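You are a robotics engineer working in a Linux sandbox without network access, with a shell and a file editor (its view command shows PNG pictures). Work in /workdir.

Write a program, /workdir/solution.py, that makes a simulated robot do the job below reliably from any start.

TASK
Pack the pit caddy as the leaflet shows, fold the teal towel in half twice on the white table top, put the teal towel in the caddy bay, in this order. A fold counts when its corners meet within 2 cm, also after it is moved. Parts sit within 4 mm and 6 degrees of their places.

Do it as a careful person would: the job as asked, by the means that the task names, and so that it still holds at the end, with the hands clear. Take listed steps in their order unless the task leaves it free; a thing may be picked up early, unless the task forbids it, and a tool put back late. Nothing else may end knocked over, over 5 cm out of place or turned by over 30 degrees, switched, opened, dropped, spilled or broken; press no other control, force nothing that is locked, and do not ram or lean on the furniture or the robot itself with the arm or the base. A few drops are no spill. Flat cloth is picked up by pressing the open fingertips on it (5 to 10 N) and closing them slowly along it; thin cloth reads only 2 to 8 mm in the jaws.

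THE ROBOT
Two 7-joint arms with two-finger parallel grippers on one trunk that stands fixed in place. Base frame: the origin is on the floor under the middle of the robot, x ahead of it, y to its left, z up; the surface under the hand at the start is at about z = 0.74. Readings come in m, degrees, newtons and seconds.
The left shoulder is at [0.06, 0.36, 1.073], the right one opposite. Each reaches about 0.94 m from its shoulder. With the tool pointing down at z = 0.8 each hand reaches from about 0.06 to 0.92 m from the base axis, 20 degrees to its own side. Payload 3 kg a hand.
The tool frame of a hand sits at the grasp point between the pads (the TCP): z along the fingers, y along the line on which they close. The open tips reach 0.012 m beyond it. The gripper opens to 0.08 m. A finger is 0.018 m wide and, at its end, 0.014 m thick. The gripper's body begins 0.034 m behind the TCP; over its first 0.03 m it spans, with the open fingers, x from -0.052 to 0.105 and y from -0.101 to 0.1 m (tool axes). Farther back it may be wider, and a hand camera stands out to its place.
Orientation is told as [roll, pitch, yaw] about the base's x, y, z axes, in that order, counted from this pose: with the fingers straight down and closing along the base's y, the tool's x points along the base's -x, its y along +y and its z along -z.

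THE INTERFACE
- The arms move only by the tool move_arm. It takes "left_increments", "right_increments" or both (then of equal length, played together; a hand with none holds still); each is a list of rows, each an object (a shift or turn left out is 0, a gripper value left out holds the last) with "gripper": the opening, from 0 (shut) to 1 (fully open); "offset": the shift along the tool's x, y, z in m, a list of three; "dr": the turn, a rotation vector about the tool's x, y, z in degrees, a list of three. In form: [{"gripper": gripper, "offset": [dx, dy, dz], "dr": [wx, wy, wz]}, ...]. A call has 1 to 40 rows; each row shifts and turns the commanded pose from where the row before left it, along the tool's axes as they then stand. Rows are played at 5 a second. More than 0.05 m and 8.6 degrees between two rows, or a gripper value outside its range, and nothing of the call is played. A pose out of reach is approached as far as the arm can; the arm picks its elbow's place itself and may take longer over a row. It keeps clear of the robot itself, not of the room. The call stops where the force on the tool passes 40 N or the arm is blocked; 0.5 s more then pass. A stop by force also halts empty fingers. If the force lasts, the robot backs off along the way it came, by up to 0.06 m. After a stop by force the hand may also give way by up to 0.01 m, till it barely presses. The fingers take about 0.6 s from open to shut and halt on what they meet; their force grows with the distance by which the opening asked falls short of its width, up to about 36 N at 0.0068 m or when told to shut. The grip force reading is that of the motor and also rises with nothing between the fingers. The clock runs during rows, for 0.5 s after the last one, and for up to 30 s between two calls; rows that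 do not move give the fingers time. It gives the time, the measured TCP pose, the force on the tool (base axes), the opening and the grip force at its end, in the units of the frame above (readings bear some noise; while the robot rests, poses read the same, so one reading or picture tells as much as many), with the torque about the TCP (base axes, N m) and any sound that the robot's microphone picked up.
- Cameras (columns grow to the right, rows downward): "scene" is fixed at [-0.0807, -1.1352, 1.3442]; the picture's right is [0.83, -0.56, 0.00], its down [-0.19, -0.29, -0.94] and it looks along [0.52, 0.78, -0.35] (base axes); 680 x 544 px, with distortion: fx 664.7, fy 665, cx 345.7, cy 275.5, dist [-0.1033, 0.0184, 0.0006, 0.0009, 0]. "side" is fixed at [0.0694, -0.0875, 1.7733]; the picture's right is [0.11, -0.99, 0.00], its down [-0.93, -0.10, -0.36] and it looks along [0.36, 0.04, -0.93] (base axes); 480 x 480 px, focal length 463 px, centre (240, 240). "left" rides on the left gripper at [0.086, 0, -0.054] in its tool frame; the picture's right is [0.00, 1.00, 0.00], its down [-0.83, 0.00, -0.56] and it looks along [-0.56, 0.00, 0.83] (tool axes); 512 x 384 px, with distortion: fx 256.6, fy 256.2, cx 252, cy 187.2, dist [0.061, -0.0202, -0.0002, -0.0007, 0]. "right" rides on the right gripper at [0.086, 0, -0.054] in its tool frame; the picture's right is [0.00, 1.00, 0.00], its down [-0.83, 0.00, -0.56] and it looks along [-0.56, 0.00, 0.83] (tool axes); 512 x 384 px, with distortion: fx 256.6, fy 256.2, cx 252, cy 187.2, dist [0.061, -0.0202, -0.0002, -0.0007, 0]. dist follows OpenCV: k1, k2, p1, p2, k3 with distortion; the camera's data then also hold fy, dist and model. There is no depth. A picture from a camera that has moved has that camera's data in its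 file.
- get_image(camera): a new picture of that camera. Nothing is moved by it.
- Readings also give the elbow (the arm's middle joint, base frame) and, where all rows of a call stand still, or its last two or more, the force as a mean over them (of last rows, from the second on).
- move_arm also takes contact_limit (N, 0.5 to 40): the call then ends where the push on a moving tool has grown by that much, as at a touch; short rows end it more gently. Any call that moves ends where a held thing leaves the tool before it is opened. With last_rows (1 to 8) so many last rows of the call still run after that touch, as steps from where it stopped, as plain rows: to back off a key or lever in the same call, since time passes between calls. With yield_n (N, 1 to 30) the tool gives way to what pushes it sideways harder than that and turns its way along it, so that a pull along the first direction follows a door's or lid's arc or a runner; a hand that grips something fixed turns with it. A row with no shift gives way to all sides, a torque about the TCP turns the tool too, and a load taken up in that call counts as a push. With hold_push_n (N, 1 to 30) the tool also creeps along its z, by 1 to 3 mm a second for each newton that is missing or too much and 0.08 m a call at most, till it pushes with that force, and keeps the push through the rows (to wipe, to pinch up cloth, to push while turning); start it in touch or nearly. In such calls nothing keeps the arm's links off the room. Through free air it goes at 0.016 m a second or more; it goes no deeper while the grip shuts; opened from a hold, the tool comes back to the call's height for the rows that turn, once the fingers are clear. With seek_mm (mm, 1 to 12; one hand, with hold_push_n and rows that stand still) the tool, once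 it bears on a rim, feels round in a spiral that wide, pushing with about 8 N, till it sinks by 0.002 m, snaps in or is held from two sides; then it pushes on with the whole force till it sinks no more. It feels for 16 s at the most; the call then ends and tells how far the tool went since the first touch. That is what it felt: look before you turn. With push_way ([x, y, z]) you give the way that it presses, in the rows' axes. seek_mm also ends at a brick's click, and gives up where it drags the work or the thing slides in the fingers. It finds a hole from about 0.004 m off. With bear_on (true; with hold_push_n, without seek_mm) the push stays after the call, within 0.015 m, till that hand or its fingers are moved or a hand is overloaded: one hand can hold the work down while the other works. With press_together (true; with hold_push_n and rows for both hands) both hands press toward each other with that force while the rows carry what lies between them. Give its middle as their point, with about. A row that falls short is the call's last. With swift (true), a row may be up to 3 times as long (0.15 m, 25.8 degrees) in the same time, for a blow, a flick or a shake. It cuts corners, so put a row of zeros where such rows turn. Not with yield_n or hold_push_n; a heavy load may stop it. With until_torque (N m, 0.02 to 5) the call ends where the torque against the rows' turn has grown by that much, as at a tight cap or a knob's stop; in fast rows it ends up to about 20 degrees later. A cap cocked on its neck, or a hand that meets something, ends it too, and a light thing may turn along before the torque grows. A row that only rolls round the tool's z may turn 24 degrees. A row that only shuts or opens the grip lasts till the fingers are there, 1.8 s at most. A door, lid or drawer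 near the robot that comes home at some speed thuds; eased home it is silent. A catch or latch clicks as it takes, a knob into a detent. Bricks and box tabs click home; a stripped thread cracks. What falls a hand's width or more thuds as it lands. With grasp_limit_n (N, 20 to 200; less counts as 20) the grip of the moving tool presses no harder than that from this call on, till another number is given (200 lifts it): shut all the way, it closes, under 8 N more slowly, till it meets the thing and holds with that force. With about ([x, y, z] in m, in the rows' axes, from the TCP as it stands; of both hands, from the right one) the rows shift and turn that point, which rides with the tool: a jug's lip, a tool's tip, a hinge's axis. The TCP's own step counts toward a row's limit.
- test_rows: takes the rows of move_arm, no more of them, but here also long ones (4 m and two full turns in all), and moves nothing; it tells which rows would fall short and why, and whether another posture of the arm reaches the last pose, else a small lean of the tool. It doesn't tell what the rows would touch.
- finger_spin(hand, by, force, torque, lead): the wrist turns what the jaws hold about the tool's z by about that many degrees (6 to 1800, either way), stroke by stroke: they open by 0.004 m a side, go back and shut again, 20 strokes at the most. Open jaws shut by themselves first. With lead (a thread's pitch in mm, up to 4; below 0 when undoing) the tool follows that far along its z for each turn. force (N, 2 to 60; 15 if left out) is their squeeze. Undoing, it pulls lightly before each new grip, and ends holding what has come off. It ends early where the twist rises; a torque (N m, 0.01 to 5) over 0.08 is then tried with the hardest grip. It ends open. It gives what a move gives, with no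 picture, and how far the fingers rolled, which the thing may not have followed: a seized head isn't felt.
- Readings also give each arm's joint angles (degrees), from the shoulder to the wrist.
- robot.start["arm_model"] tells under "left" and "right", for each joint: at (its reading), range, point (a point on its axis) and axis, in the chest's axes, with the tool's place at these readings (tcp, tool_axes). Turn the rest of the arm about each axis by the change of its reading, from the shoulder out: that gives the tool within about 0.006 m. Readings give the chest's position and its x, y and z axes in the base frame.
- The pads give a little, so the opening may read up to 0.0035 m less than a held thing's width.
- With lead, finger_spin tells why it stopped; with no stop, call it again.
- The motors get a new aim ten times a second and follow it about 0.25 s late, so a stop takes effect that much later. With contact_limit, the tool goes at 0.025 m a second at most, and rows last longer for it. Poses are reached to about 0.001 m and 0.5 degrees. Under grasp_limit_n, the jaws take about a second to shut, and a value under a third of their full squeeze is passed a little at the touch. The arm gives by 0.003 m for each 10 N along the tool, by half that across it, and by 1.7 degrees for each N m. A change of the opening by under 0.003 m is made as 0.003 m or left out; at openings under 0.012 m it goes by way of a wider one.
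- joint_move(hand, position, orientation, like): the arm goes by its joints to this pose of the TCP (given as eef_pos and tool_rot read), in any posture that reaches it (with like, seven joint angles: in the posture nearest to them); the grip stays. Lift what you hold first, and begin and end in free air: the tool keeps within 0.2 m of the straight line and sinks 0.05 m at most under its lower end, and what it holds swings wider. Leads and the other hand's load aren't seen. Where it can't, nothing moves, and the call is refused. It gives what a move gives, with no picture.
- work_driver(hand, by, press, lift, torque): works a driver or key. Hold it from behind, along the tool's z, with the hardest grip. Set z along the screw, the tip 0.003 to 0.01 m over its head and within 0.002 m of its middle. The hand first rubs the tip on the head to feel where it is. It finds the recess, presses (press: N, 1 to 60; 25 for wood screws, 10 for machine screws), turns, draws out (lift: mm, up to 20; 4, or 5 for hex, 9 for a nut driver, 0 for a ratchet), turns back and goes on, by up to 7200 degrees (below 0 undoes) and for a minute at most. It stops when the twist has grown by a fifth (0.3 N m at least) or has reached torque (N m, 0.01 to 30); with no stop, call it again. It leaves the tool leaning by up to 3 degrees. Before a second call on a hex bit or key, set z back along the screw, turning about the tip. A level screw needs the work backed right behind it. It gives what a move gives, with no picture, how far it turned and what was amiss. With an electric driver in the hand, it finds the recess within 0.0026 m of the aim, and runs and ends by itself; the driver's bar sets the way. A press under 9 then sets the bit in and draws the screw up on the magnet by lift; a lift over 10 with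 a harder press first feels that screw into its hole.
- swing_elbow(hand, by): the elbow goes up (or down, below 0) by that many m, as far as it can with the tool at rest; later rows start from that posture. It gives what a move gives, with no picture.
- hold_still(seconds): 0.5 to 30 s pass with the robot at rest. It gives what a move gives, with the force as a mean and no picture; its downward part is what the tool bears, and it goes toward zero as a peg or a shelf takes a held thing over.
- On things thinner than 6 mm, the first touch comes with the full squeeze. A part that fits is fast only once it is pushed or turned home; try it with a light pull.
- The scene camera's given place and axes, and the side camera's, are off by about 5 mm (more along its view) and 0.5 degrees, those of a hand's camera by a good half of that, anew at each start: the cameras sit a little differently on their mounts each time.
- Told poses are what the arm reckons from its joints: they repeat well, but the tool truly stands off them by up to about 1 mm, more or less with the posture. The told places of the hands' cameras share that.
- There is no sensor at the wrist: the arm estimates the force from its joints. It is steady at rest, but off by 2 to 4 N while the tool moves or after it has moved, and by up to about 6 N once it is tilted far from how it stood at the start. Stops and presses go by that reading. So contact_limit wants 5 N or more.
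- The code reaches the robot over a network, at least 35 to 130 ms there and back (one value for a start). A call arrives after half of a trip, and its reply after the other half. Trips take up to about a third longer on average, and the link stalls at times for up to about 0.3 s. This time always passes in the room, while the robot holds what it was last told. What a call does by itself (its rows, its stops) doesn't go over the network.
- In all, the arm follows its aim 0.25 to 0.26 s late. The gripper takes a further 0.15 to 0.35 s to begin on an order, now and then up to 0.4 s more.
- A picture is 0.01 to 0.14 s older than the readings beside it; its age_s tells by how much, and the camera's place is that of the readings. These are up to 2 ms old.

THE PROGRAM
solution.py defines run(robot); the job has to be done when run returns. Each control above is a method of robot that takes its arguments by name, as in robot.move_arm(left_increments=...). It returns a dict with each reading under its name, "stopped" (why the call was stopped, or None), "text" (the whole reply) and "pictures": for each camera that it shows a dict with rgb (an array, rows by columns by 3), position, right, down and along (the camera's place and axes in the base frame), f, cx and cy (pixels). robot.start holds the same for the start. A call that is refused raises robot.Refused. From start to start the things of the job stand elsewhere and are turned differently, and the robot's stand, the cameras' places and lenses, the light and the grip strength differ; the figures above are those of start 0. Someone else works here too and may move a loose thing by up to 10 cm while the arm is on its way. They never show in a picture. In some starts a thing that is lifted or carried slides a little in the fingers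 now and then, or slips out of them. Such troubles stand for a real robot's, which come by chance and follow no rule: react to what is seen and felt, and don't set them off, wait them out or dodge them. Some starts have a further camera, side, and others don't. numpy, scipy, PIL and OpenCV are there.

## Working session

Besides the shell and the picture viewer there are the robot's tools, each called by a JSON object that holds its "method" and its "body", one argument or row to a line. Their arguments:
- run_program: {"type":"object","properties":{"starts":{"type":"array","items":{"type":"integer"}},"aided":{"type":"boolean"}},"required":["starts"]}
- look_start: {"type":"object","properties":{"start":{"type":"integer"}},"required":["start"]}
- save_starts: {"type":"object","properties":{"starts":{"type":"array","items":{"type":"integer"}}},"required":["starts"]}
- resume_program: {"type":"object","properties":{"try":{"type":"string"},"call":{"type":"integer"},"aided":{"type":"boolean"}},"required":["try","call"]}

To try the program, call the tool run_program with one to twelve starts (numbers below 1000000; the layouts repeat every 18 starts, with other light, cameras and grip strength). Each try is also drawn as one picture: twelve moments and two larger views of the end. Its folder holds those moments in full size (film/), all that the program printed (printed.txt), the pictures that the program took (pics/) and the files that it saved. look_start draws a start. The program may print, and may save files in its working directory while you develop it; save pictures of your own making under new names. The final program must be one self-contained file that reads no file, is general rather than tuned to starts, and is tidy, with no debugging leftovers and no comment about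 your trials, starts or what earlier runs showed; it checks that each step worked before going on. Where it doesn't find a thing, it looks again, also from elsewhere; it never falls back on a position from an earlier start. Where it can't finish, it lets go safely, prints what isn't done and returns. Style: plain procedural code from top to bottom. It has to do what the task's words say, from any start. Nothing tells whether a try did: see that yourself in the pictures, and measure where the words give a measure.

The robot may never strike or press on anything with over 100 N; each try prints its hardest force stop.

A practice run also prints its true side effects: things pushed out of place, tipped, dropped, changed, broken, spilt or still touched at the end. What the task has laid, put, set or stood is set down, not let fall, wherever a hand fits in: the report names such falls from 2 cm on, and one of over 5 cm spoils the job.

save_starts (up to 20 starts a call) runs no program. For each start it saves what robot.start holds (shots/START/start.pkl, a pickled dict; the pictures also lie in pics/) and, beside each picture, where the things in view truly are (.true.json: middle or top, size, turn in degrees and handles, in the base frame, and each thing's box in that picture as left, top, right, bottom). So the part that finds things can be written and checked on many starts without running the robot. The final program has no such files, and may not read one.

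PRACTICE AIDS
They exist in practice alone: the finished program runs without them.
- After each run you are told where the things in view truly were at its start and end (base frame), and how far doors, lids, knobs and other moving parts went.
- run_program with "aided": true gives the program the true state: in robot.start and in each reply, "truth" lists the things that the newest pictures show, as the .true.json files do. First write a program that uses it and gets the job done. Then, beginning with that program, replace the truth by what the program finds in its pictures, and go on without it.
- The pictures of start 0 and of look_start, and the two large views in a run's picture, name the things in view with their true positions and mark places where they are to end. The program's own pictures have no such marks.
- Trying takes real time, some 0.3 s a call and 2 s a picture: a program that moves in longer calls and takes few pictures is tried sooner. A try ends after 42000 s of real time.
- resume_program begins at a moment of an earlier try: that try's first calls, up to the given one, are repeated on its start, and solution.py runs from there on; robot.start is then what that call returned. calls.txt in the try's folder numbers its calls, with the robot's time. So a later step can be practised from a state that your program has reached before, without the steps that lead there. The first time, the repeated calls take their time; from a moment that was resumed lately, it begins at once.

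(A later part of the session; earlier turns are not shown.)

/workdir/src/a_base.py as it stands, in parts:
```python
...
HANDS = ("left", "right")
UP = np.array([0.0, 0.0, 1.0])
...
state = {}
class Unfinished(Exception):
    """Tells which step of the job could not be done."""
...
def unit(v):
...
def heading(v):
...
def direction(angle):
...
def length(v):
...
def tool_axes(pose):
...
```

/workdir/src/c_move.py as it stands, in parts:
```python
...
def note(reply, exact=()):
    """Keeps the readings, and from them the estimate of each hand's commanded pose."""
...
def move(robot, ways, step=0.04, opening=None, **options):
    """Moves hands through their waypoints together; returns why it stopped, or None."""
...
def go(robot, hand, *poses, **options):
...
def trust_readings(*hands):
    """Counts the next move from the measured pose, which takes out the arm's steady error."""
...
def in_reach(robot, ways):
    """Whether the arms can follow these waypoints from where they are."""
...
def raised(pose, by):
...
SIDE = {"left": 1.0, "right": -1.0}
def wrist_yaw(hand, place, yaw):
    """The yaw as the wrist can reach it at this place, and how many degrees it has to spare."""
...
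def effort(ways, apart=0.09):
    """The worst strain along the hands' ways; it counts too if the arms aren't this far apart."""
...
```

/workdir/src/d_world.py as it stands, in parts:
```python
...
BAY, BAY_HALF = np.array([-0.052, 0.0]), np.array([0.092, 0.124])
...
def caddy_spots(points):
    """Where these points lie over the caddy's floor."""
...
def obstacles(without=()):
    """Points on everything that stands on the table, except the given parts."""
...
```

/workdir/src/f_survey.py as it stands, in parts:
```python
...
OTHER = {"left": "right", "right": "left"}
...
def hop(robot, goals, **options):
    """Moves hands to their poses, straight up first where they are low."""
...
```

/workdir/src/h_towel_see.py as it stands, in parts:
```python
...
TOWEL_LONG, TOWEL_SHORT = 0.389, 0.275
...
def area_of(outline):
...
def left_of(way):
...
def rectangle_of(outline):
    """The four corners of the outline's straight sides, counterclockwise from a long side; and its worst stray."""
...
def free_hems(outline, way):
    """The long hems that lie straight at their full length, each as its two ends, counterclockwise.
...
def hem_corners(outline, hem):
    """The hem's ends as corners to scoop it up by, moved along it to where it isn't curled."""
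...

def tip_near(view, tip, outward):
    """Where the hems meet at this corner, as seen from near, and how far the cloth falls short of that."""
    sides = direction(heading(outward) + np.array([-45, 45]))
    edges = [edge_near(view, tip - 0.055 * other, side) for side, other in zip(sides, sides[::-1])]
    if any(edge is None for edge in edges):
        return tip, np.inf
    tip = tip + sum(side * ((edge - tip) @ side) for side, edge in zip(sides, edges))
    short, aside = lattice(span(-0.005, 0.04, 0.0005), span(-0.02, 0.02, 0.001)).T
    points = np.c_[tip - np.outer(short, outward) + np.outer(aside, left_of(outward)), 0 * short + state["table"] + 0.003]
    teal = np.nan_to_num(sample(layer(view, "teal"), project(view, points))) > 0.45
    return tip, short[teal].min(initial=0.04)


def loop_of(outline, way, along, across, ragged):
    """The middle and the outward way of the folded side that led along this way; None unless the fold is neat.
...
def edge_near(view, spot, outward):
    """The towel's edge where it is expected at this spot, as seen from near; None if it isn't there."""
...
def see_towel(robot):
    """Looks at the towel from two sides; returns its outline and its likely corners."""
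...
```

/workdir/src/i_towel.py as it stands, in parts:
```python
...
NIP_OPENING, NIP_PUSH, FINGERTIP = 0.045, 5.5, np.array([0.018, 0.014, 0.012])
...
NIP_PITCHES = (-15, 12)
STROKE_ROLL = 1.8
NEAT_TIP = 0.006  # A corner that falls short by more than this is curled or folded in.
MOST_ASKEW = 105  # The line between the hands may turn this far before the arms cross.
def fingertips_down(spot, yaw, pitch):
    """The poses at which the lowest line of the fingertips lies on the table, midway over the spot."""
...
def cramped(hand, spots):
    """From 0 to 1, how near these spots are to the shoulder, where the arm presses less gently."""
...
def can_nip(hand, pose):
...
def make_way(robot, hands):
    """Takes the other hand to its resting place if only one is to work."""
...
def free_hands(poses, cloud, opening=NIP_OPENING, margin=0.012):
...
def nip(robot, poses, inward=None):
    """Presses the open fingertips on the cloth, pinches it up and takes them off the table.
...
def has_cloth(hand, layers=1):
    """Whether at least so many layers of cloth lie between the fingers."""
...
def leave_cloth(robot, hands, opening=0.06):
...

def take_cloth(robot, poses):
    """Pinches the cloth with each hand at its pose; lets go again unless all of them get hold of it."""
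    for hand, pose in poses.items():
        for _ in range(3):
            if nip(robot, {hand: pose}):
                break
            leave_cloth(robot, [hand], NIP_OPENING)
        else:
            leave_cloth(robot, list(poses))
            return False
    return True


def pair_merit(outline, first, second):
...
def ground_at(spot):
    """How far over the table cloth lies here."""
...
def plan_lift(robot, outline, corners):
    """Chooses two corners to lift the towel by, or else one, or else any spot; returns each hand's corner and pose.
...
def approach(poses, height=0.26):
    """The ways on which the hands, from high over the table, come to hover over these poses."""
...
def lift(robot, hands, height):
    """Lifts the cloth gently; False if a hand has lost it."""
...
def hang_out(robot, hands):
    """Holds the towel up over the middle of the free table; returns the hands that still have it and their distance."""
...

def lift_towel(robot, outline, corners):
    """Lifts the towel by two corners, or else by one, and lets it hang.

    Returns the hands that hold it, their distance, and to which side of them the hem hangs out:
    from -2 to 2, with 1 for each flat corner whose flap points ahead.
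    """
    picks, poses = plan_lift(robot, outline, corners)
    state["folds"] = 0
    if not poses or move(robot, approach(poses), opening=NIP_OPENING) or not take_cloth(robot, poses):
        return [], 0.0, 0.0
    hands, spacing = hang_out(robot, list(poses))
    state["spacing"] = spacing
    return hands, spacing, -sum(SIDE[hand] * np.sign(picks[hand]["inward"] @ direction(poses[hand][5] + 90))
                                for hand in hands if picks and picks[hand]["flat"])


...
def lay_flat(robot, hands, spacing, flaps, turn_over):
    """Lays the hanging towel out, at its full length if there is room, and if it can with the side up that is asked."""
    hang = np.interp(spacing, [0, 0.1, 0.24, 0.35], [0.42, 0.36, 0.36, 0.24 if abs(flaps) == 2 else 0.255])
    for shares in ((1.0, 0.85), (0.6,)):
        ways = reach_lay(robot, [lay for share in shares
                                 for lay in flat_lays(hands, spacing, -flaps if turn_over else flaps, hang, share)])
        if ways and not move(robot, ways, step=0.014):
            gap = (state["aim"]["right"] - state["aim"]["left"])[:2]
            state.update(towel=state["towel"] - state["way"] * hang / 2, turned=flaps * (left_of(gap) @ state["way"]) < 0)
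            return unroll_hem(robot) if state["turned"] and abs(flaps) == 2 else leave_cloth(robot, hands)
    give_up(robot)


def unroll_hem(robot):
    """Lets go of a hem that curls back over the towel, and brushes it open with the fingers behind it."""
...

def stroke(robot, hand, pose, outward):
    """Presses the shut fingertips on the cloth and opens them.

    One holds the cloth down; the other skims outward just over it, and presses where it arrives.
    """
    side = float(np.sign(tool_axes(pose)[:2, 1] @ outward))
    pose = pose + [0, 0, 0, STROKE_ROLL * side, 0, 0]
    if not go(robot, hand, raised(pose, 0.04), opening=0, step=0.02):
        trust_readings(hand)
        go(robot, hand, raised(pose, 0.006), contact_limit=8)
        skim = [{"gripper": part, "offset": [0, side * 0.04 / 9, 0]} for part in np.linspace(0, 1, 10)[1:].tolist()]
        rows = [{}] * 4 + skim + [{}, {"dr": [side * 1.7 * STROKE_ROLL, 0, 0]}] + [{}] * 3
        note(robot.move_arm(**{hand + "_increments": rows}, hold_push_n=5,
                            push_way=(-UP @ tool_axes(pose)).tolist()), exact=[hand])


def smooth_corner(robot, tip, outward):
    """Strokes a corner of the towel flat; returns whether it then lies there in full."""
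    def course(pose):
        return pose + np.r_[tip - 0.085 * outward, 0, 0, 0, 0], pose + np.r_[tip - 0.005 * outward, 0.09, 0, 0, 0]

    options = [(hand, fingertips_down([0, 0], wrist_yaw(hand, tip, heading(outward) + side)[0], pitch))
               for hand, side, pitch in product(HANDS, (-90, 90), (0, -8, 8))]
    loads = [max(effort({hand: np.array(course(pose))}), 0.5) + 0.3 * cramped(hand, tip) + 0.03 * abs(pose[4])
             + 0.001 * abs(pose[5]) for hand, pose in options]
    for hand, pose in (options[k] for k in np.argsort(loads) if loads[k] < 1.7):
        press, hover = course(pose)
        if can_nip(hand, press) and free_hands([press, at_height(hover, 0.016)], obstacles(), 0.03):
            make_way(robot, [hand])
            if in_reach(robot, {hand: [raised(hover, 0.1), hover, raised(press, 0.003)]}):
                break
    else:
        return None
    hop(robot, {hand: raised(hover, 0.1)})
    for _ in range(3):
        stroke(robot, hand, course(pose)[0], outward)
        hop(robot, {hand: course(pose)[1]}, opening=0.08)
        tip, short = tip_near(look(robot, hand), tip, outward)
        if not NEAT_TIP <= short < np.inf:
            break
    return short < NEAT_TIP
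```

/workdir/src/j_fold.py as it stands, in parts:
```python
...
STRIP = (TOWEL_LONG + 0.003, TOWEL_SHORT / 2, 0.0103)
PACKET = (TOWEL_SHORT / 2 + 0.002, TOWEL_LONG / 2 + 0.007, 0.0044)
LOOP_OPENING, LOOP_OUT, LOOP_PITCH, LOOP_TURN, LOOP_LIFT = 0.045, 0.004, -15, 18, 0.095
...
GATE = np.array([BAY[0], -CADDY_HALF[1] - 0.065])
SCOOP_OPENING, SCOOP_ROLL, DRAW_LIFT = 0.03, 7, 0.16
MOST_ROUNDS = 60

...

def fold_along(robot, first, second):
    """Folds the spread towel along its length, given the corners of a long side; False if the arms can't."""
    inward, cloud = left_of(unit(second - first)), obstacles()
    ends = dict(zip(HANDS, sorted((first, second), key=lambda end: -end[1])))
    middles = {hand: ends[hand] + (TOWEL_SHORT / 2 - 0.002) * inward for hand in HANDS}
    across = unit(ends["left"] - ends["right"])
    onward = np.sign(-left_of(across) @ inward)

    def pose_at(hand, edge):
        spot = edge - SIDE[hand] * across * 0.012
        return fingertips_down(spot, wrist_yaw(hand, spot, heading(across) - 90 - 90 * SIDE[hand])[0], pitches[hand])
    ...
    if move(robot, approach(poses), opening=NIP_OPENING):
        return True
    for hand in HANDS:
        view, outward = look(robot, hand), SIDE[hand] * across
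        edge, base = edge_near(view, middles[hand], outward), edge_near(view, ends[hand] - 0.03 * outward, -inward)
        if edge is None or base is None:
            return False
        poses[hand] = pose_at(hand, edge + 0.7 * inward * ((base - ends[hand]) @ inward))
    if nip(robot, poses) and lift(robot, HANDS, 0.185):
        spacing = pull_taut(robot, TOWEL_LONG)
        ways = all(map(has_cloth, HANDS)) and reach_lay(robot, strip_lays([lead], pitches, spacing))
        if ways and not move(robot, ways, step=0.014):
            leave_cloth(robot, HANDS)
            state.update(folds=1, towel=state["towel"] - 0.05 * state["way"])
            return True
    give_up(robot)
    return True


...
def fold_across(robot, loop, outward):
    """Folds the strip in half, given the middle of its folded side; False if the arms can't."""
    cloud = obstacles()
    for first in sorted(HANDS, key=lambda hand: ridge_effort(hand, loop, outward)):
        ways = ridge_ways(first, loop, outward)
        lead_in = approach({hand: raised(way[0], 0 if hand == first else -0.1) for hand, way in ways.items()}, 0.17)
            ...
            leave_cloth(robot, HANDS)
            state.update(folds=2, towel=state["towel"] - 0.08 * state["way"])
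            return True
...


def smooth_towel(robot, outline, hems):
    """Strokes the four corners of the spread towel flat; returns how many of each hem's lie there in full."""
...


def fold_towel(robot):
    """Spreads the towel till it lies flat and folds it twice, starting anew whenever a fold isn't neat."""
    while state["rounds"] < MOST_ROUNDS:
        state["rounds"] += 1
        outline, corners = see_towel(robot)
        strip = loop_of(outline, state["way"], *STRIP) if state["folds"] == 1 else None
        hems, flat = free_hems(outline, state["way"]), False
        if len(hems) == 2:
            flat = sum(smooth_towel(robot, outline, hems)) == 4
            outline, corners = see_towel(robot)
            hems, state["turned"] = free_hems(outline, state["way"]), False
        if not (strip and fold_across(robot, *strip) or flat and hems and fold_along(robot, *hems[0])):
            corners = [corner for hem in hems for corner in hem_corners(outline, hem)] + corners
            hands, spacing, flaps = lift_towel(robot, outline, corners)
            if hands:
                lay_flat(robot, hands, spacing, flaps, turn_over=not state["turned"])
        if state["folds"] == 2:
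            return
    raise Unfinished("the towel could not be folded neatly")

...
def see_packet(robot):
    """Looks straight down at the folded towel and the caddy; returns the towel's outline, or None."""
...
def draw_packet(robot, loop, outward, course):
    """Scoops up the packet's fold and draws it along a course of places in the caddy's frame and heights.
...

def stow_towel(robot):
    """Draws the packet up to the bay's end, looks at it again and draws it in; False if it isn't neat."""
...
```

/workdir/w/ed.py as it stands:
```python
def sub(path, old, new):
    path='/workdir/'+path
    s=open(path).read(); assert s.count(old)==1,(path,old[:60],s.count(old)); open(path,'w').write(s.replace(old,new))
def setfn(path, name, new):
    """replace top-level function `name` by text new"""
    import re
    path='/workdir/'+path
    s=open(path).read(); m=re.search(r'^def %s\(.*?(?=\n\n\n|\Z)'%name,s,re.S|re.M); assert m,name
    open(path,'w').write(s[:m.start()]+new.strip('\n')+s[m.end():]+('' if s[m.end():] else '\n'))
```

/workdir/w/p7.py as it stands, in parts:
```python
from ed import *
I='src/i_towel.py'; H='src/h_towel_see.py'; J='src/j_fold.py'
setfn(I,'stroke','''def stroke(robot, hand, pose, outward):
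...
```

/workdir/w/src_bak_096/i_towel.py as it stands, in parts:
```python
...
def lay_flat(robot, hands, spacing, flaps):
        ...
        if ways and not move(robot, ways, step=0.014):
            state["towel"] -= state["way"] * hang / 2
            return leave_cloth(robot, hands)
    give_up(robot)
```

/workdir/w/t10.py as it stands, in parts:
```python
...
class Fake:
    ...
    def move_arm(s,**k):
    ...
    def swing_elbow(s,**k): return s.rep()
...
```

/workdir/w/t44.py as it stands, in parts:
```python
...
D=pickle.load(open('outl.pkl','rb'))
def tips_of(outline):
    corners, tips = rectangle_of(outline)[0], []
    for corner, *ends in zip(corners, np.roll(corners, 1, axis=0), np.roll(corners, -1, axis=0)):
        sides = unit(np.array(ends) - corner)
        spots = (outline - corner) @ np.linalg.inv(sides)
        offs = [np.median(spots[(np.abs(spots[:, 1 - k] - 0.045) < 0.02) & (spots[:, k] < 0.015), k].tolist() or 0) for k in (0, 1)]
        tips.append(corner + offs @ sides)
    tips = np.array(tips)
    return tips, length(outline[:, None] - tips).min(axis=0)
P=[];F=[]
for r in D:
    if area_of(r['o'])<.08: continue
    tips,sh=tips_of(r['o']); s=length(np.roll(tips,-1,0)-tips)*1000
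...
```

```bash
cd /workdir/w; cat > p8.py <<'EOF'
from ed import *
import re
I='src/i_towel.py'; H='src/h_towel_see.py'; J='src/j_fold.py'
def delfn(path,name):
    p='/workdir/'+path; s=open(p).read(); t=re.sub(r'\n\n\ndef %s\(.*?(?=\n\n\n|\n?\Z)'%name,'',s,count=1,flags=re.S); assert t!=s,name; open(p,'w').write(t)
delfn(I,'unroll_hem')
setfn(H,'tip_near','''def tips_of(outline):
    """Where the sides of the spread towel meet, counterclockwise from a long side, and how much cloth lacks at each."""
    corners, tips = rectangle_of(outline)[0], []
    for corner, *ends in zip(corners, np.roll(corners, 1, axis=0), np.roll(corners, -1, axis=0)):
        sides = unit(np.array(ends) - corner)
        spots = (outline - corner) @ np.linalg.pinv(sides)
        flanks = [spots[(np.abs(spots[:, 1 - k] - 0.045) < 0.02) & (spots[:, k] < 0.015), k] for k in (0, 1)]
        tips.append(corner + [np.median(flank.tolist() or 0) for flank in flanks] @ sides)
    tips = np.array(tips)
    short = np.tile([TOWEL_LONG, TOWEL_SHORT], 2) - 0.009 - length(np.roll(tips, -1, axis=0) - tips)
    return tips, np.max([length(outline[:, None] - tips).min(axis=0), short, np.roll(short, 1)], axis=0)
''')
setfn(I,'stroke','''def stroke(robot, hand, pose, outward):
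    """Presses the shut fingertips on the cloth and opens them: one holds it down, the other skims outward over it."""
    side = float(np.sign(tool_axes(pose)[:2, 1] @ outward))
    pose = pose + [0, 0, 0, STROKE_ROLL * side, 0, 0]
    if hop(robot, {hand: raised(pose, 0.16)}, opening=0) or go(robot, hand, raised(pose, 0.025), step=0.03):
        return False
    trust_readings(hand)
    go(robot, hand, raised(pose, 0.006), contact_limit=8)
    skim = [{"gripper": part, "offset": [0, side * 0.04 / 9, 0]} for part in np.linspace(0, 1, 10)[1:].tolist()]
    note(robot.move_arm(**{hand + "_increments": [{}] * 4 + skim + [{}]}, hold_push_n=5,
                        push_way=(-UP @ tool_axes(pose)).tolist()), exact=[hand])
    return not go(robot, hand, raised(state["aim"][hand], 0.16))
''')
setfn(I,'smooth_corner','''def smooth_corner(robot, tip, outward, reach=0.07):
    """Strokes a corner flat from so far inside it; False if no hand gets there."""
    plans, cloud = [], obstacles()
    for hand, askew, back, side, pitch in product(HANDS, (0, -30, 30), (0, 0.02), (-90, 90), (0, -8, 8)):
        way = direction(heading(outward) + askew)
        spot = tip - 0.01 * outward - (reach + back - 0.01) * way
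        pose = raised(fingertips_down(spot, wrist_yaw(hand, spot, heading(way) + side)[0], pitch), ground_at(spot))
        poses = np.array([pose, pose + np.r_[0.04 * way, 0, 0, 0, 0]])
        load = effort({hand: poses})
        if load < 1.3 and can_nip(hand, pose):
            cost = max(load, 0.5) + 0.4 * cramped(hand, spot) + 0.02 * abs(pitch) + 0.007 * abs(askew) + 12 * back
            plans.append((cost + 0.0005 * abs(pose[5] - state["aim"][hand][5]), hand, poses, way))
    for _, hand, (pose, end), way in sorted(plans, key=lambda plan: plan[0]):
        if free_hands([pose], cloud, 0, 0.004) and free_hands([end], cloud, 0.08, 0.004):
            make_way(robot, [hand])
            if in_reach(robot, {hand: [raised(pose, 0.16), raised(pose, 0.003), raised(end, 0.003)]}):
                return stroke(robot, hand, pose, way)
    return False
''')
sub(I,'STROKE_ROLL = 1.8\nNEAT_TIP = 0.006','STROKE_ROLL = 1.2\nNEAT_TIP = 0.0085')
sub(I,'''            gap = (state["aim"]["right"] - state["aim"]["left"])[:2]
            state.update(towel=state["towel"] - state["way"] * hang / 2, turned=flaps * (left_of(gap) @ state["way"]) < 0)
            return unroll_hem(robot) if state["turned"] and abs(flaps) == 2 else leave_cloth(robot, hands)
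''','''            state["towel"] -= state["way"] * hang / 2
            return leave_cloth(robot, hands)
''')
setfn(I,'take_cloth','''def take_cloth(robot, poses, scoops):
    """Pinches the cloth with each hand at its pose; lets go again unless all of them get hold of it.

    A scooped hem that reads thick is only wedged between the fingers, and is taken anew.
    """
    for hand, pose in poses.items():
        for thickest in (0.007 if hand in scoops else 1, 1, 1):
            if nip(robot, {hand: pose}) and state["width"][hand] < thickest:
                break
            leave_cloth(robot, [hand], NIP_OPENING)
        else:
            leave_cloth(robot, list(poses))
            return False
    return True
''')
setfn(I,'lift_towel','''def lift_towel(robot, outline, corners):
    """Lifts the towel by two corners, or else by one, and lets it hang.

    Returns the hands that hold it, their distance, and to which side of them the hem hangs out:
    from -2 to 2, with 1 for each flat corner whose flap points ahead.
    """
    picks, poses = plan_lift(robot, outline, corners)
    scoops, state["folds"] = [hand for hand in picks if picks[hand]["flat"]], 0
    if not poses or move(robot, approach(poses), opening=NIP_OPENING) or not take_cloth(robot, poses, scoops):
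        return [], 0.0, 0.0
    hands, state["spacing"] = hang_out(robot, list(poses))
    flaps = [-SIDE[hand] * np.sign(picks[hand]["inward"] @ direction(poses[hand][5] + 90)) * (1 if hand in scoops else 0.5)
             for hand in hands if picks]
    return hands, state["spacing"], sum(flaps)
''')
setfn(J,'smooth_towel','''def smooth_towel(robot, outline, corners):
    """Strokes the corners of the spread towel flat for as long as that opens it further.

    Returns its outline and corners then, and whether some of it must be folded under, out of the fingers' reach.
    """
    tips, lacks = tips_of(outline)
    rough, missed = (lacks > 0.6 * NEAT_TIP) | ((tips - tips.mean(axis=0)) @ state["way"] > 0), 0
    while rough.any():
        area, sides = area_of(outline), unit(np.roll(tips, -1, axis=0) - tips)
        for k in sorted(np.flatnonzero(rough), key=lambda k: tips[k, 1]):
            missed += not smooth_corner(robot, tips[k], unit(sides[k - 1] - sides[k]), np.clip(2 * lacks[k] + 0.018, 0.07, 0.13))
        outline, corners = see_towel(robot)
        tips, lacks = tips_of(outline)
        rough = (lacks > NEAT_TIP) & (area_of(outline) > area + 0.002)
    return outline, corners, np.sum(lacks > NEAT_TIP) > missed
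''')
setfn(J,'fold_towel','''def fold_towel(robot):
    """Spreads the towel till it lies flat and folds it twice, starting anew whenever a fold isn't neat."""
    while state["rounds"] < MOST_ROUNDS:
        state["rounds"] += 1
        outline, corners = see_towel(robot)
        strip = loop_of(outline, state["way"], *STRIP) if state["folds"] == 1 else None
        spread = tucked = False
        if area_of(outline) > FAIRLY_OPEN:
            outline, corners, tucked = smooth_towel(robot, outline, corners)
            spread = tips_of(outline)[1].max() < NEAT_TIP
        if not (strip and fold_across(robot, *strip) or spread and fold_along(robot, rectangle_of(outline)[0])):
            corners = [corner for hem in free_hems(outline, state["way"]) for corner in hem_corners(outline, hem)] + corners
            hands, spacing, flaps = lift_towel(robot, outline, corners)
            if hands:
                lay_flat(robot, hands, spacing, flaps, turn_over=tucked)
        if state["folds"] == 2:
            return
    raise Unfinished("the towel could not be folded neatly")
''')
sub(J,'''def fold_along(robot, first, second):
    """Folds the spread towel along its length, given the corners of a long side; False if the arms can't."""
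''','''def fold_along(robot, corners):
    """Folds the spread towel along its length, measured from the side that trailed; False if the arms can't."""
    first, second = min(corners[:2], corners[2:], key=lambda side: side.sum(axis=0) @ state["way"])
''')
sub(J,'''    if nip(robot, poses) and lift(robot, HANDS, 0.185):''','''    nip(robot, poses)
    missed = {hand: pose for hand, pose in poses.items() if not has_cloth(hand)}
    leave_cloth(robot, list(missed), NIP_OPENING)
    if take_cloth(robot, missed, []) and lift(robot, HANDS, 0.185):''')
sub(J,'MOST_ROUNDS = 60','FAIRLY_OPEN, MOST_ROUNDS = 0.08, 60')
sub(J,'0.03, 7, 0.16','0.03, 7, 0.14')
sub(J,'TOWEL_LONG / 2 + 0.007, 0.0044)','TOWEL_LONG / 2 + 0.007, 0.007)')
sub(J,'''            state.update(folds=2, towel=state["towel"] - 0.08 * state["way"])''','''            hems = np.sign(left_of(state["way"]) @ (aims[OTHER[first]] - aims[first])[:2])
            state.update(folds=2, towel=state["towel"] - 0.08 * state["way"], hems=hems)''')
sub(J,'''        return True
    seen = edge_near(''','''        return True
    note(robot.swing_elbow(hand=OTHER[first], by=0.2))
    seen = edge_near(''')
setfn(J,'stow_towel','''def smooth_packet(robot, loop, outward):
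    """Strokes the packet flat where its corners lie on each other."""
    aside = state["hems"] * left_of(outward)
    smooth_corner(robot, loop - PACKET[1] * outward + PACKET[0] / 2 * aside, unit(aside - outward), 0.08)


def stow_course(grip, lined_up):
    """The course on which the packet is drawn up to the bay's end, or from there over the wall into the bay."""
    if lined_up:
        over = np.array([[-0.165, 0.07], [-0.14, 0.085], [-0.10, 0.085], [-0.04, 0.055], [0.02, 0.035], [0.086, 0.018]])
        return np.c_[np.full(len(over), BAY[0]), over][over[:, 0] > min(grip[1] + 0.015, 0.08)]
    goal = np.r_[GATE[0], max(GATE[1] - 0.02, grip[1] + 0.05)]
    return np.c_[goal - np.outer([1.3, 0.5, 0], unit(goal - grip)) * DRAW_LIFT, [DRAW_LIFT, 0.65 * DRAW_LIFT, 0.014]]


def stow_towel(robot):
    """Draws the packet up to the bay's end and then into it, looking at it after each step; False if it isn't neat."""
    lined_up = smooth = False
    for _ in range(9):
        outline = see_packet(robot)
        if outline is None:
            break
        in_bay = (np.abs(caddy_spots(outline) - BAY) < BAY_HALF + 0.002).all()
        packet = loop_of(outline, state["way"], *PACKET[:2], PACKET[2] + 0.003 * (in_bay and not smooth or not lined_up))
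        if packet is None or in_bay and smooth:
            return packet is not None
        if in_bay or not lined_up:
            smooth_packet(robot, *packet)
        smooth = in_bay
        if not in_bay and draw_packet(robot, *packet, stow_course(caddy_spots(packet[0] - 0.02 * packet[1]), lined_up)):
            state["towel"], lined_up = state["aim"]["left"][:2] - 0.08 * state["way"], True
    return False
''')
EOF
python3 p8.py; cd ..; grep -n "turned" src/*.py | head; cat src/y_run.py; cat w/e3.py; grep -v -E "SWING|in_reach|set_jaws|   move None" runs/097_start61/log.txt | cut -c1-250 | tail -60
```

```text
src/b_cam.py:23:    """The camera shifted and turned along its own axes."""
src/g_pack.py:174:    turned, better = refit([view], seen, (0.004, 0, 0.004, 0, 8, 0), frame, (16, 10, 6, 3, 2))
src/g_pack.py:176:        seen, share = turned, better
src/g_pack.py:204:    """The part in its seat, turned about its axis and released a little over its rest."""
src/y_run.py:5:                 folds=0, turned=False, way=np.zeros(2), spacing=0.0, rounds=0, dice=np.random.default_rng(0))


def run(robot):
    state.update(aim={}, pose={}, width={}, mount={}, table=0.74, walls=np.ones(2), seats=make_seats(), parts=[], heaps={},
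                 folds=0, turned=False, way=np.zeros(2), spacing=0.0, rounds=0, dice=np.random.default_rng(0))
    note(robot.start)
    try:
        first_looks(robot)
        pack_caddy(robot)
        pack_towel(robot)
    except Unfinished as trouble:
        print("Not done:", trouble)
    park(robot)

# ---- batch: randomised variants, never accept, near pictures
ROUNDS = 24
def tgap(robot, tag):
    c = truth_corners(); w = state["way"]
    if c is None or not w.any(): log("GAP", tag, "none"); return 1.0
    d = c - c.mean(0); g = length(c[:, None] - c).max()
    log("GAP", tag, round(g * 1000), np.round(np.c_[d[:, :2] @ w, d[:, :2] @ left_of(w), c[:, 2] - .74] * 1000).ravel()); return g
_tr = take_ridge
def take_ridge(robot, first, *a):
    r = _tr(robot, first, *a); look(robot, OTHER[first]); c = truth_corners()
    log("RIDGE", first, r, state["width"], None if c is None else c.ravel(), state["pose"]); return r
def near_pics(robot, c):
    mid = state["towel"]; corner = c[:, :2].mean(0); inward = unit(mid - corner); cloud = obstacles()
    for at in (corner + .02 * inward, corner - .05 * state["way"]):
        for h in (.06, .085, .11, .14, .18):
            pose = np.r_[at, state["table"] + h, 0, 25, 0]; pose[:2] -= (tool_axes(pose) @ [.086, 0, -.054])[:2]
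            if free_hands([pose, raised(pose, .04)], cloud, .08, .02): break
        if effort({"left": pose[None]}) < 1.1 and in_reach(robot, {"left": [pose]}):
            go(robot, "left", at_height(state["aim"]["left"], .2), at_height(pose, .2), pose); look(robot, "left")
    go(robot, "left", at_height(state["aim"]["left"], .2))
_sp = see_packet
def see_packet(robot):
    o = _sp(robot); _D["g"] = tgap(robot, "bay" if o is not None and (np.abs(caddy_spots(o) - BAY) < BAY_HALF + 0.002).all() else "table")
    global DRAW_LIFT; DRAW_LIFT = float(_D["rng"].choice([.14, .16, .175]))
    if _D["g"] < .08: near_pics(robot, truth_corners())
    return o
_lo2 = loop_of
def loop_of(o, way, along, across, ragged):
    r = _lo2(o, way, along, across, ragged)
    if along > .3:
        if abs(area_of(o) - .053) < .008: strip_pics(_D["robot"], o, way)
        return r
    if _D["g"] > .04: return None
    corners, stray = rectangle_of(o); sides = np.roll(corners, -1, axis=0) - corners
    if stray > .02 or abs(area_of(o) - .028) > .005: return None
    lead = (-left_of(unit(sides)) @ way).argmax(); outward = unit(-left_of(sides[lead] - sides[lead - 2]))
    return corners.mean(axis=0) + outward * ((corners[lead] + sides[lead] / 2 - corners.mean(axis=0)) @ outward), outward
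_st = stow_towel
def stow_towel(robot):
    try: r = _st(robot)
    except Unfinished: r = None
    log("STOWED", r, _D["g"]); return bool(r) and state["rounds"] > MOST_ROUNDS - 5
_ft = pack_towel
def pack_towel(robot):
    _D["robot"] = robot; state["rounds"] = MOST_ROUNDS - ROUNDS; log("PACKED"); _D["rng"] = np.random.default_rng(_D["n"] + int(state["reply"]["t"] * 10))
    _ft(robot); log("DONE")
_dp = draw_packet
def draw_packet(robot, loop, outward, course):
    log("DRAW", round(course[:, 2].max() * 1000)); return _dp(robot, loop, outward, course)
def strip_pics(robot, o, way):
    cs = rectangle_of(o)[0]; free = cs[np.argsort(cs @ way)[:2]]; free = free[np.argsort(-free[:, 1])]; cloud = obstacles(); poses = {}
    for hand, c in zip(HANDS, free):
        at = c + .02 * unit(cs.mean(0) - c) + .01 * way
        for h in (.07, .095, .12, .15, .18):
            pose = np.r_[at, state["table"] + h, 0, 25, -SIDE[hand] * 45]; pose[:2] -= (tool_axes(pose) @ [.086, 0, -.054])[:2]
            if free_hands([pose, raised(pose, .04)], cloud, .08, .02): break
        poses[hand] = pose
    ways = {hand: [at_height(p, .28), p] for hand, p in poses.items()}; back = {h: [at_height(p, .28), state["aim"][h].copy()] for h, p in poses.items()}
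    if effort({h: np.array(w) for h, w in ways.items()}) < 1.15 and in_reach(robot, ways):
        move(robot, ways)
        for hand in HANDS: look(robot, hand)
        move(robot, back)
    else: log("NOSTRIPPICS")
 313  470.3   refit_caddy [view313l] [0.4626 0.3326 0.307 ] -> [[0.4623 0.3324 0.3201], 1] 
 316  475.9  survey  -> None 2 [<blue pack [656.2  56.  763.5] z[53.5 20.6] y111 s0.74>, <purple bottle [360.  159.8 740. ] z[0. 0.] y-0 s0.67>, <green bottle [318.2 -51.8 740. ] z[0. 0.] y-0 s0.58>, <yellow bottle [411.1  67.  740. ] z[0. 0.] y-0 s0
 317  481.8  > shift  <blue pack [656.2  56.  763.5] z[53.5 20.6] y111 s0.74> 0
 320  485.5   plan_transfer -> [[  0.7234   0.0819   0.7635   0.     -20.      51.1027], <blue pack [514.9  78.9 763.5] z[ 44.6 -36. ] y51 s0.74>, 0.1565] 
 320  485.5   > pick_up  left <blue pack [656.2  56.  763.5] z[53.5 20.6] y111 s0.74> [  0.7234   0.0819   0.7635   0.     -20.      51.1027] 0.1565
 323  490.2    likeness [view323l] <blue pack [656.1  55.6 763.5] z[53.2 21.2] y112 s0.74> 0.1217
 323  490.2   pick_up -> None 
 323  490.2  shift -> True cpu2.3
 323  490.2 fill_seat -> None cpu6.6
 323  490.2 > fill_seat  seat(blue pack 0.004)
 326  494.1   refit_caddy [view326l] [0.4623 0.3324 0.3201] -> [[0.4631 0.3324 0.2013], 0.9872] 
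 328  498.9  survey  -> None 2 [<blue pack [656.6  55.7 763.5] z[53.6 20.4] y111 s0.71>, <purple bottle [360.3 159.7 740. ] z[0. 0.] y0 s0.64>, <green bottle [318.5 -51.9 740. ] z[0. 0.] y0 s0.62>, <yellow bottle [411.6  66.7 740. ] z[0. 0.] y0 s0.70
 329  504.4  > shift  <blue pack [656.6  55.7 763.5] z[53.6 20.4] y111 s0.71> 0
 332  507.8   plan_transfer -> [[  0.7239   0.0813   0.7635   0.     -20.      50.816 ], <blue pack [515.9  79.1 763.5] z[ 44.4 -36.2] y51 s0.71>, 0.1565] 
 332  507.8   > pick_up  left <blue pack [656.6  55.7 763.5] z[53.6 20.4] y111 s0.71> [  0.7239   0.0813   0.7635   0.     -20.      50.816 ] 0.1565
 335  513.3    likeness [view335l] <blue pack [656.2  56.  763.5] z[53.3 21. ] y111 s0.71> 0.04446
 335  513.3   pick_up -> None 
 335  513.3  shift -> True cpu1.9
 335  513.3 fill_seat -> None cpu5.7
 335  513.3 > fill_seat  seat(blue pack 0.004)
 338  517.1   refit_caddy [view338l] [0.4631 0.3324 0.2013] -> [[0.4626 0.3325 0.2319], 1] 
 340  522.0  survey  -> None 2 [<blue pack [656.2  55.7 763.5] z[53.5 20.5] y111 s0.70>, <purple bottle [360.1 159.8 740. ] z[0. 0.] y0 s0.65>, <green bottle [318.2 -52.1 740. ] z[0. 0.] y0 s0.56>, <yellow bottle [411.6  66.6 740. ] z[0. 0.] y0 s0.65
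 341  527.3  > shift  <blue pack [656.2  55.7 763.5] z[53.5 20.5] y111 s0.70> 0
 344  530.2   plan_transfer -> [[  0.7234   0.0816   0.7635   0.     -20.      51.014 ], <blue pack [515.2  79.1 763.5] z[ 44.5 -36. ] y51 s0.70>, 0.1565] 
 344  530.2   > pick_up  left <blue pack [656.2  55.7 763.5] z[53.5 20.5] y111 s0.70> [  0.7234   0.0816   0.7635   0.     -20.      51.014 ] 0.1565
 347  534.8    likeness [view347l] <blue pack [656.1  55.9 763.5] z[53.3 20.9] y111 s0.70> 0.1359
 347  534.8   pick_up -> None 
 347  534.8  shift -> True cpu2.1
 347  534.8 fill_seat -> None cpu6.2
 347  534.8 > fill_seat  seat(blue pack 0.004)
 350  538.7   refit_caddy [view350l] [0.4626 0.3325 0.2319] -> [[0.463  0.3326 0.2538], 0.9914] 
 352  543.5  survey  -> None 2 [<blue pack [656.9  55.9 763.5] z[53.5 20.6] y111 s0.70>, <purple bottle [360.3 159.9 740. ] z[0. 0.] y-0 s0.65>, <green bottle [318.8 -51.8 740. ] z[0. 0.] y0 s0.61>, <yellow bottle [411.8  66.9 740. ] z[0. 0.] y0 s0.6
 353  549.3  > shift  <blue pack [656.9  55.9 763.5] z[53.5 20.6] y111 s0.70> 0
 356  552.9   plan_transfer -> [[  0.7241   0.0817   0.7635   0.     -20.      51.0632], <blue pack [515.6  79.1 763.5] z[ 44.6 -36. ] y51 s0.70>, 0.1565] 
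 356  552.9   > pick_up  left <blue pack [656.9  55.9 763.5] z[53.5 20.6] y111 s0.70> [  0.7241   0.0817   0.7635   0.     -20.      51.0632] 0.1565
 359  559.3    likeness [view359l] <blue pack [656.   55.8 763.5] z[53.3 20.9] y111 s0.70> 0.07173
 359  559.3   pick_up -> None 
 359  559.3  shift -> True cpu2.1
 359  559.3 fill_seat -> None cpu6.2
 359  559.3 > fill_seat  seat(blue pack 0.004)
 362  564.1   refit_caddy [view362l] [0.463  0.3326 0.2538] -> [[0.4627 0.3324 0.3497], 0.9828] 
 364  569.1  survey  -> None 2 [<blue pack [656.6  56.1 763.5] z[53.5 20.4] y111 s0.73>, <purple bottle [360.5 159.8 740. ] z[0. 0.] y0 s0.64>, <green bottle [318.6 -51.8 740. ] z[0. 0.] y-0 s0.64>, <yellow bottle [411.1  67.4 740. ] z[0. 0.] y-0 s0.
 365  574.9  > shift  <blue pack [656.6  56.1 763.5] z[53.5 20.4] y111 s0.73> 0
 368  577.9   plan_transfer -> [[  0.7239   0.0818   0.7635   0.     -20.      50.8971], <blue pack [515.4  79.  763.5] z[ 44.5 -36.1] y51 s0.73>, 0.1565] 
 368  577.9   > pick_up  left <blue pack [656.6  56.1 763.5] z[53.5 20.4] y111 s0.73> [  0.7239   0.0818   0.7635   0.     -20.      50.8971] 0.1565
 371  583.7    likeness [view371l] <blue pack [655.9  55.  763.5] z[53.3 21. ] y112 s0.73> 0.01376
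 371  583.7   pick_up -> None 
 371  583.7  shift -> True cpu2.2
 371  583.7 fill_seat -> None cpu6.6
 371  583.7 > fill_seat  seat(blue pack 0.004)
 374  588.6   refit_caddy [view374l] [0.4627 0.3324 0.3497] -> [[0.4626 0.3325 0.3445], 0.9913] 
 376  593.4  survey  -> None 2 [<blue pack [656.6  56.  763.5] z[53.5 20.5] y111 s0.70>, <purple bottle [360.2 159.7 740. ] z[0. 0.] y0 s0.64>, <green bottle [318.6 -52.  740. ] z[0. 0.] y-0 s0.62>, <yellow bottle [411.3  66.9 740. ] z[0. 0.] y-0 s0.
 377  598.7  > shift  <blue pack [656.6  56.  763.5] z[53.5 20.5] y111 s0.70> 0
 380  601.9   plan_transfer -> [[  0.7238   0.0817   0.7635   0.     -20.      50.913 ], <blue pack [515.4  79.1 763.5] z[ 44.5 -36.1] y51 s0.70>, 0.1565] 
 380  601.9   > pick_up  left <blue pack [656.6  56.  763.5] z[53.5 20.5] y111 s0.70> [  0.7238   0.0817   0.7635   0.     -20.      50.913 ] 0.1565
 383  607.3    likeness [view383l] <blue pack [656.1  56.2 763.5] z[53.3 20.9] y111 s0.70> 0.03959
 383  607.3   pick_up -> None 
 383  607.3  shift -> True cpu2.3
 383  607.3 fill_seat -> None cpu6.0
 385  612.1 END [True, True, True, True, True, False, False, False, False, False]
```

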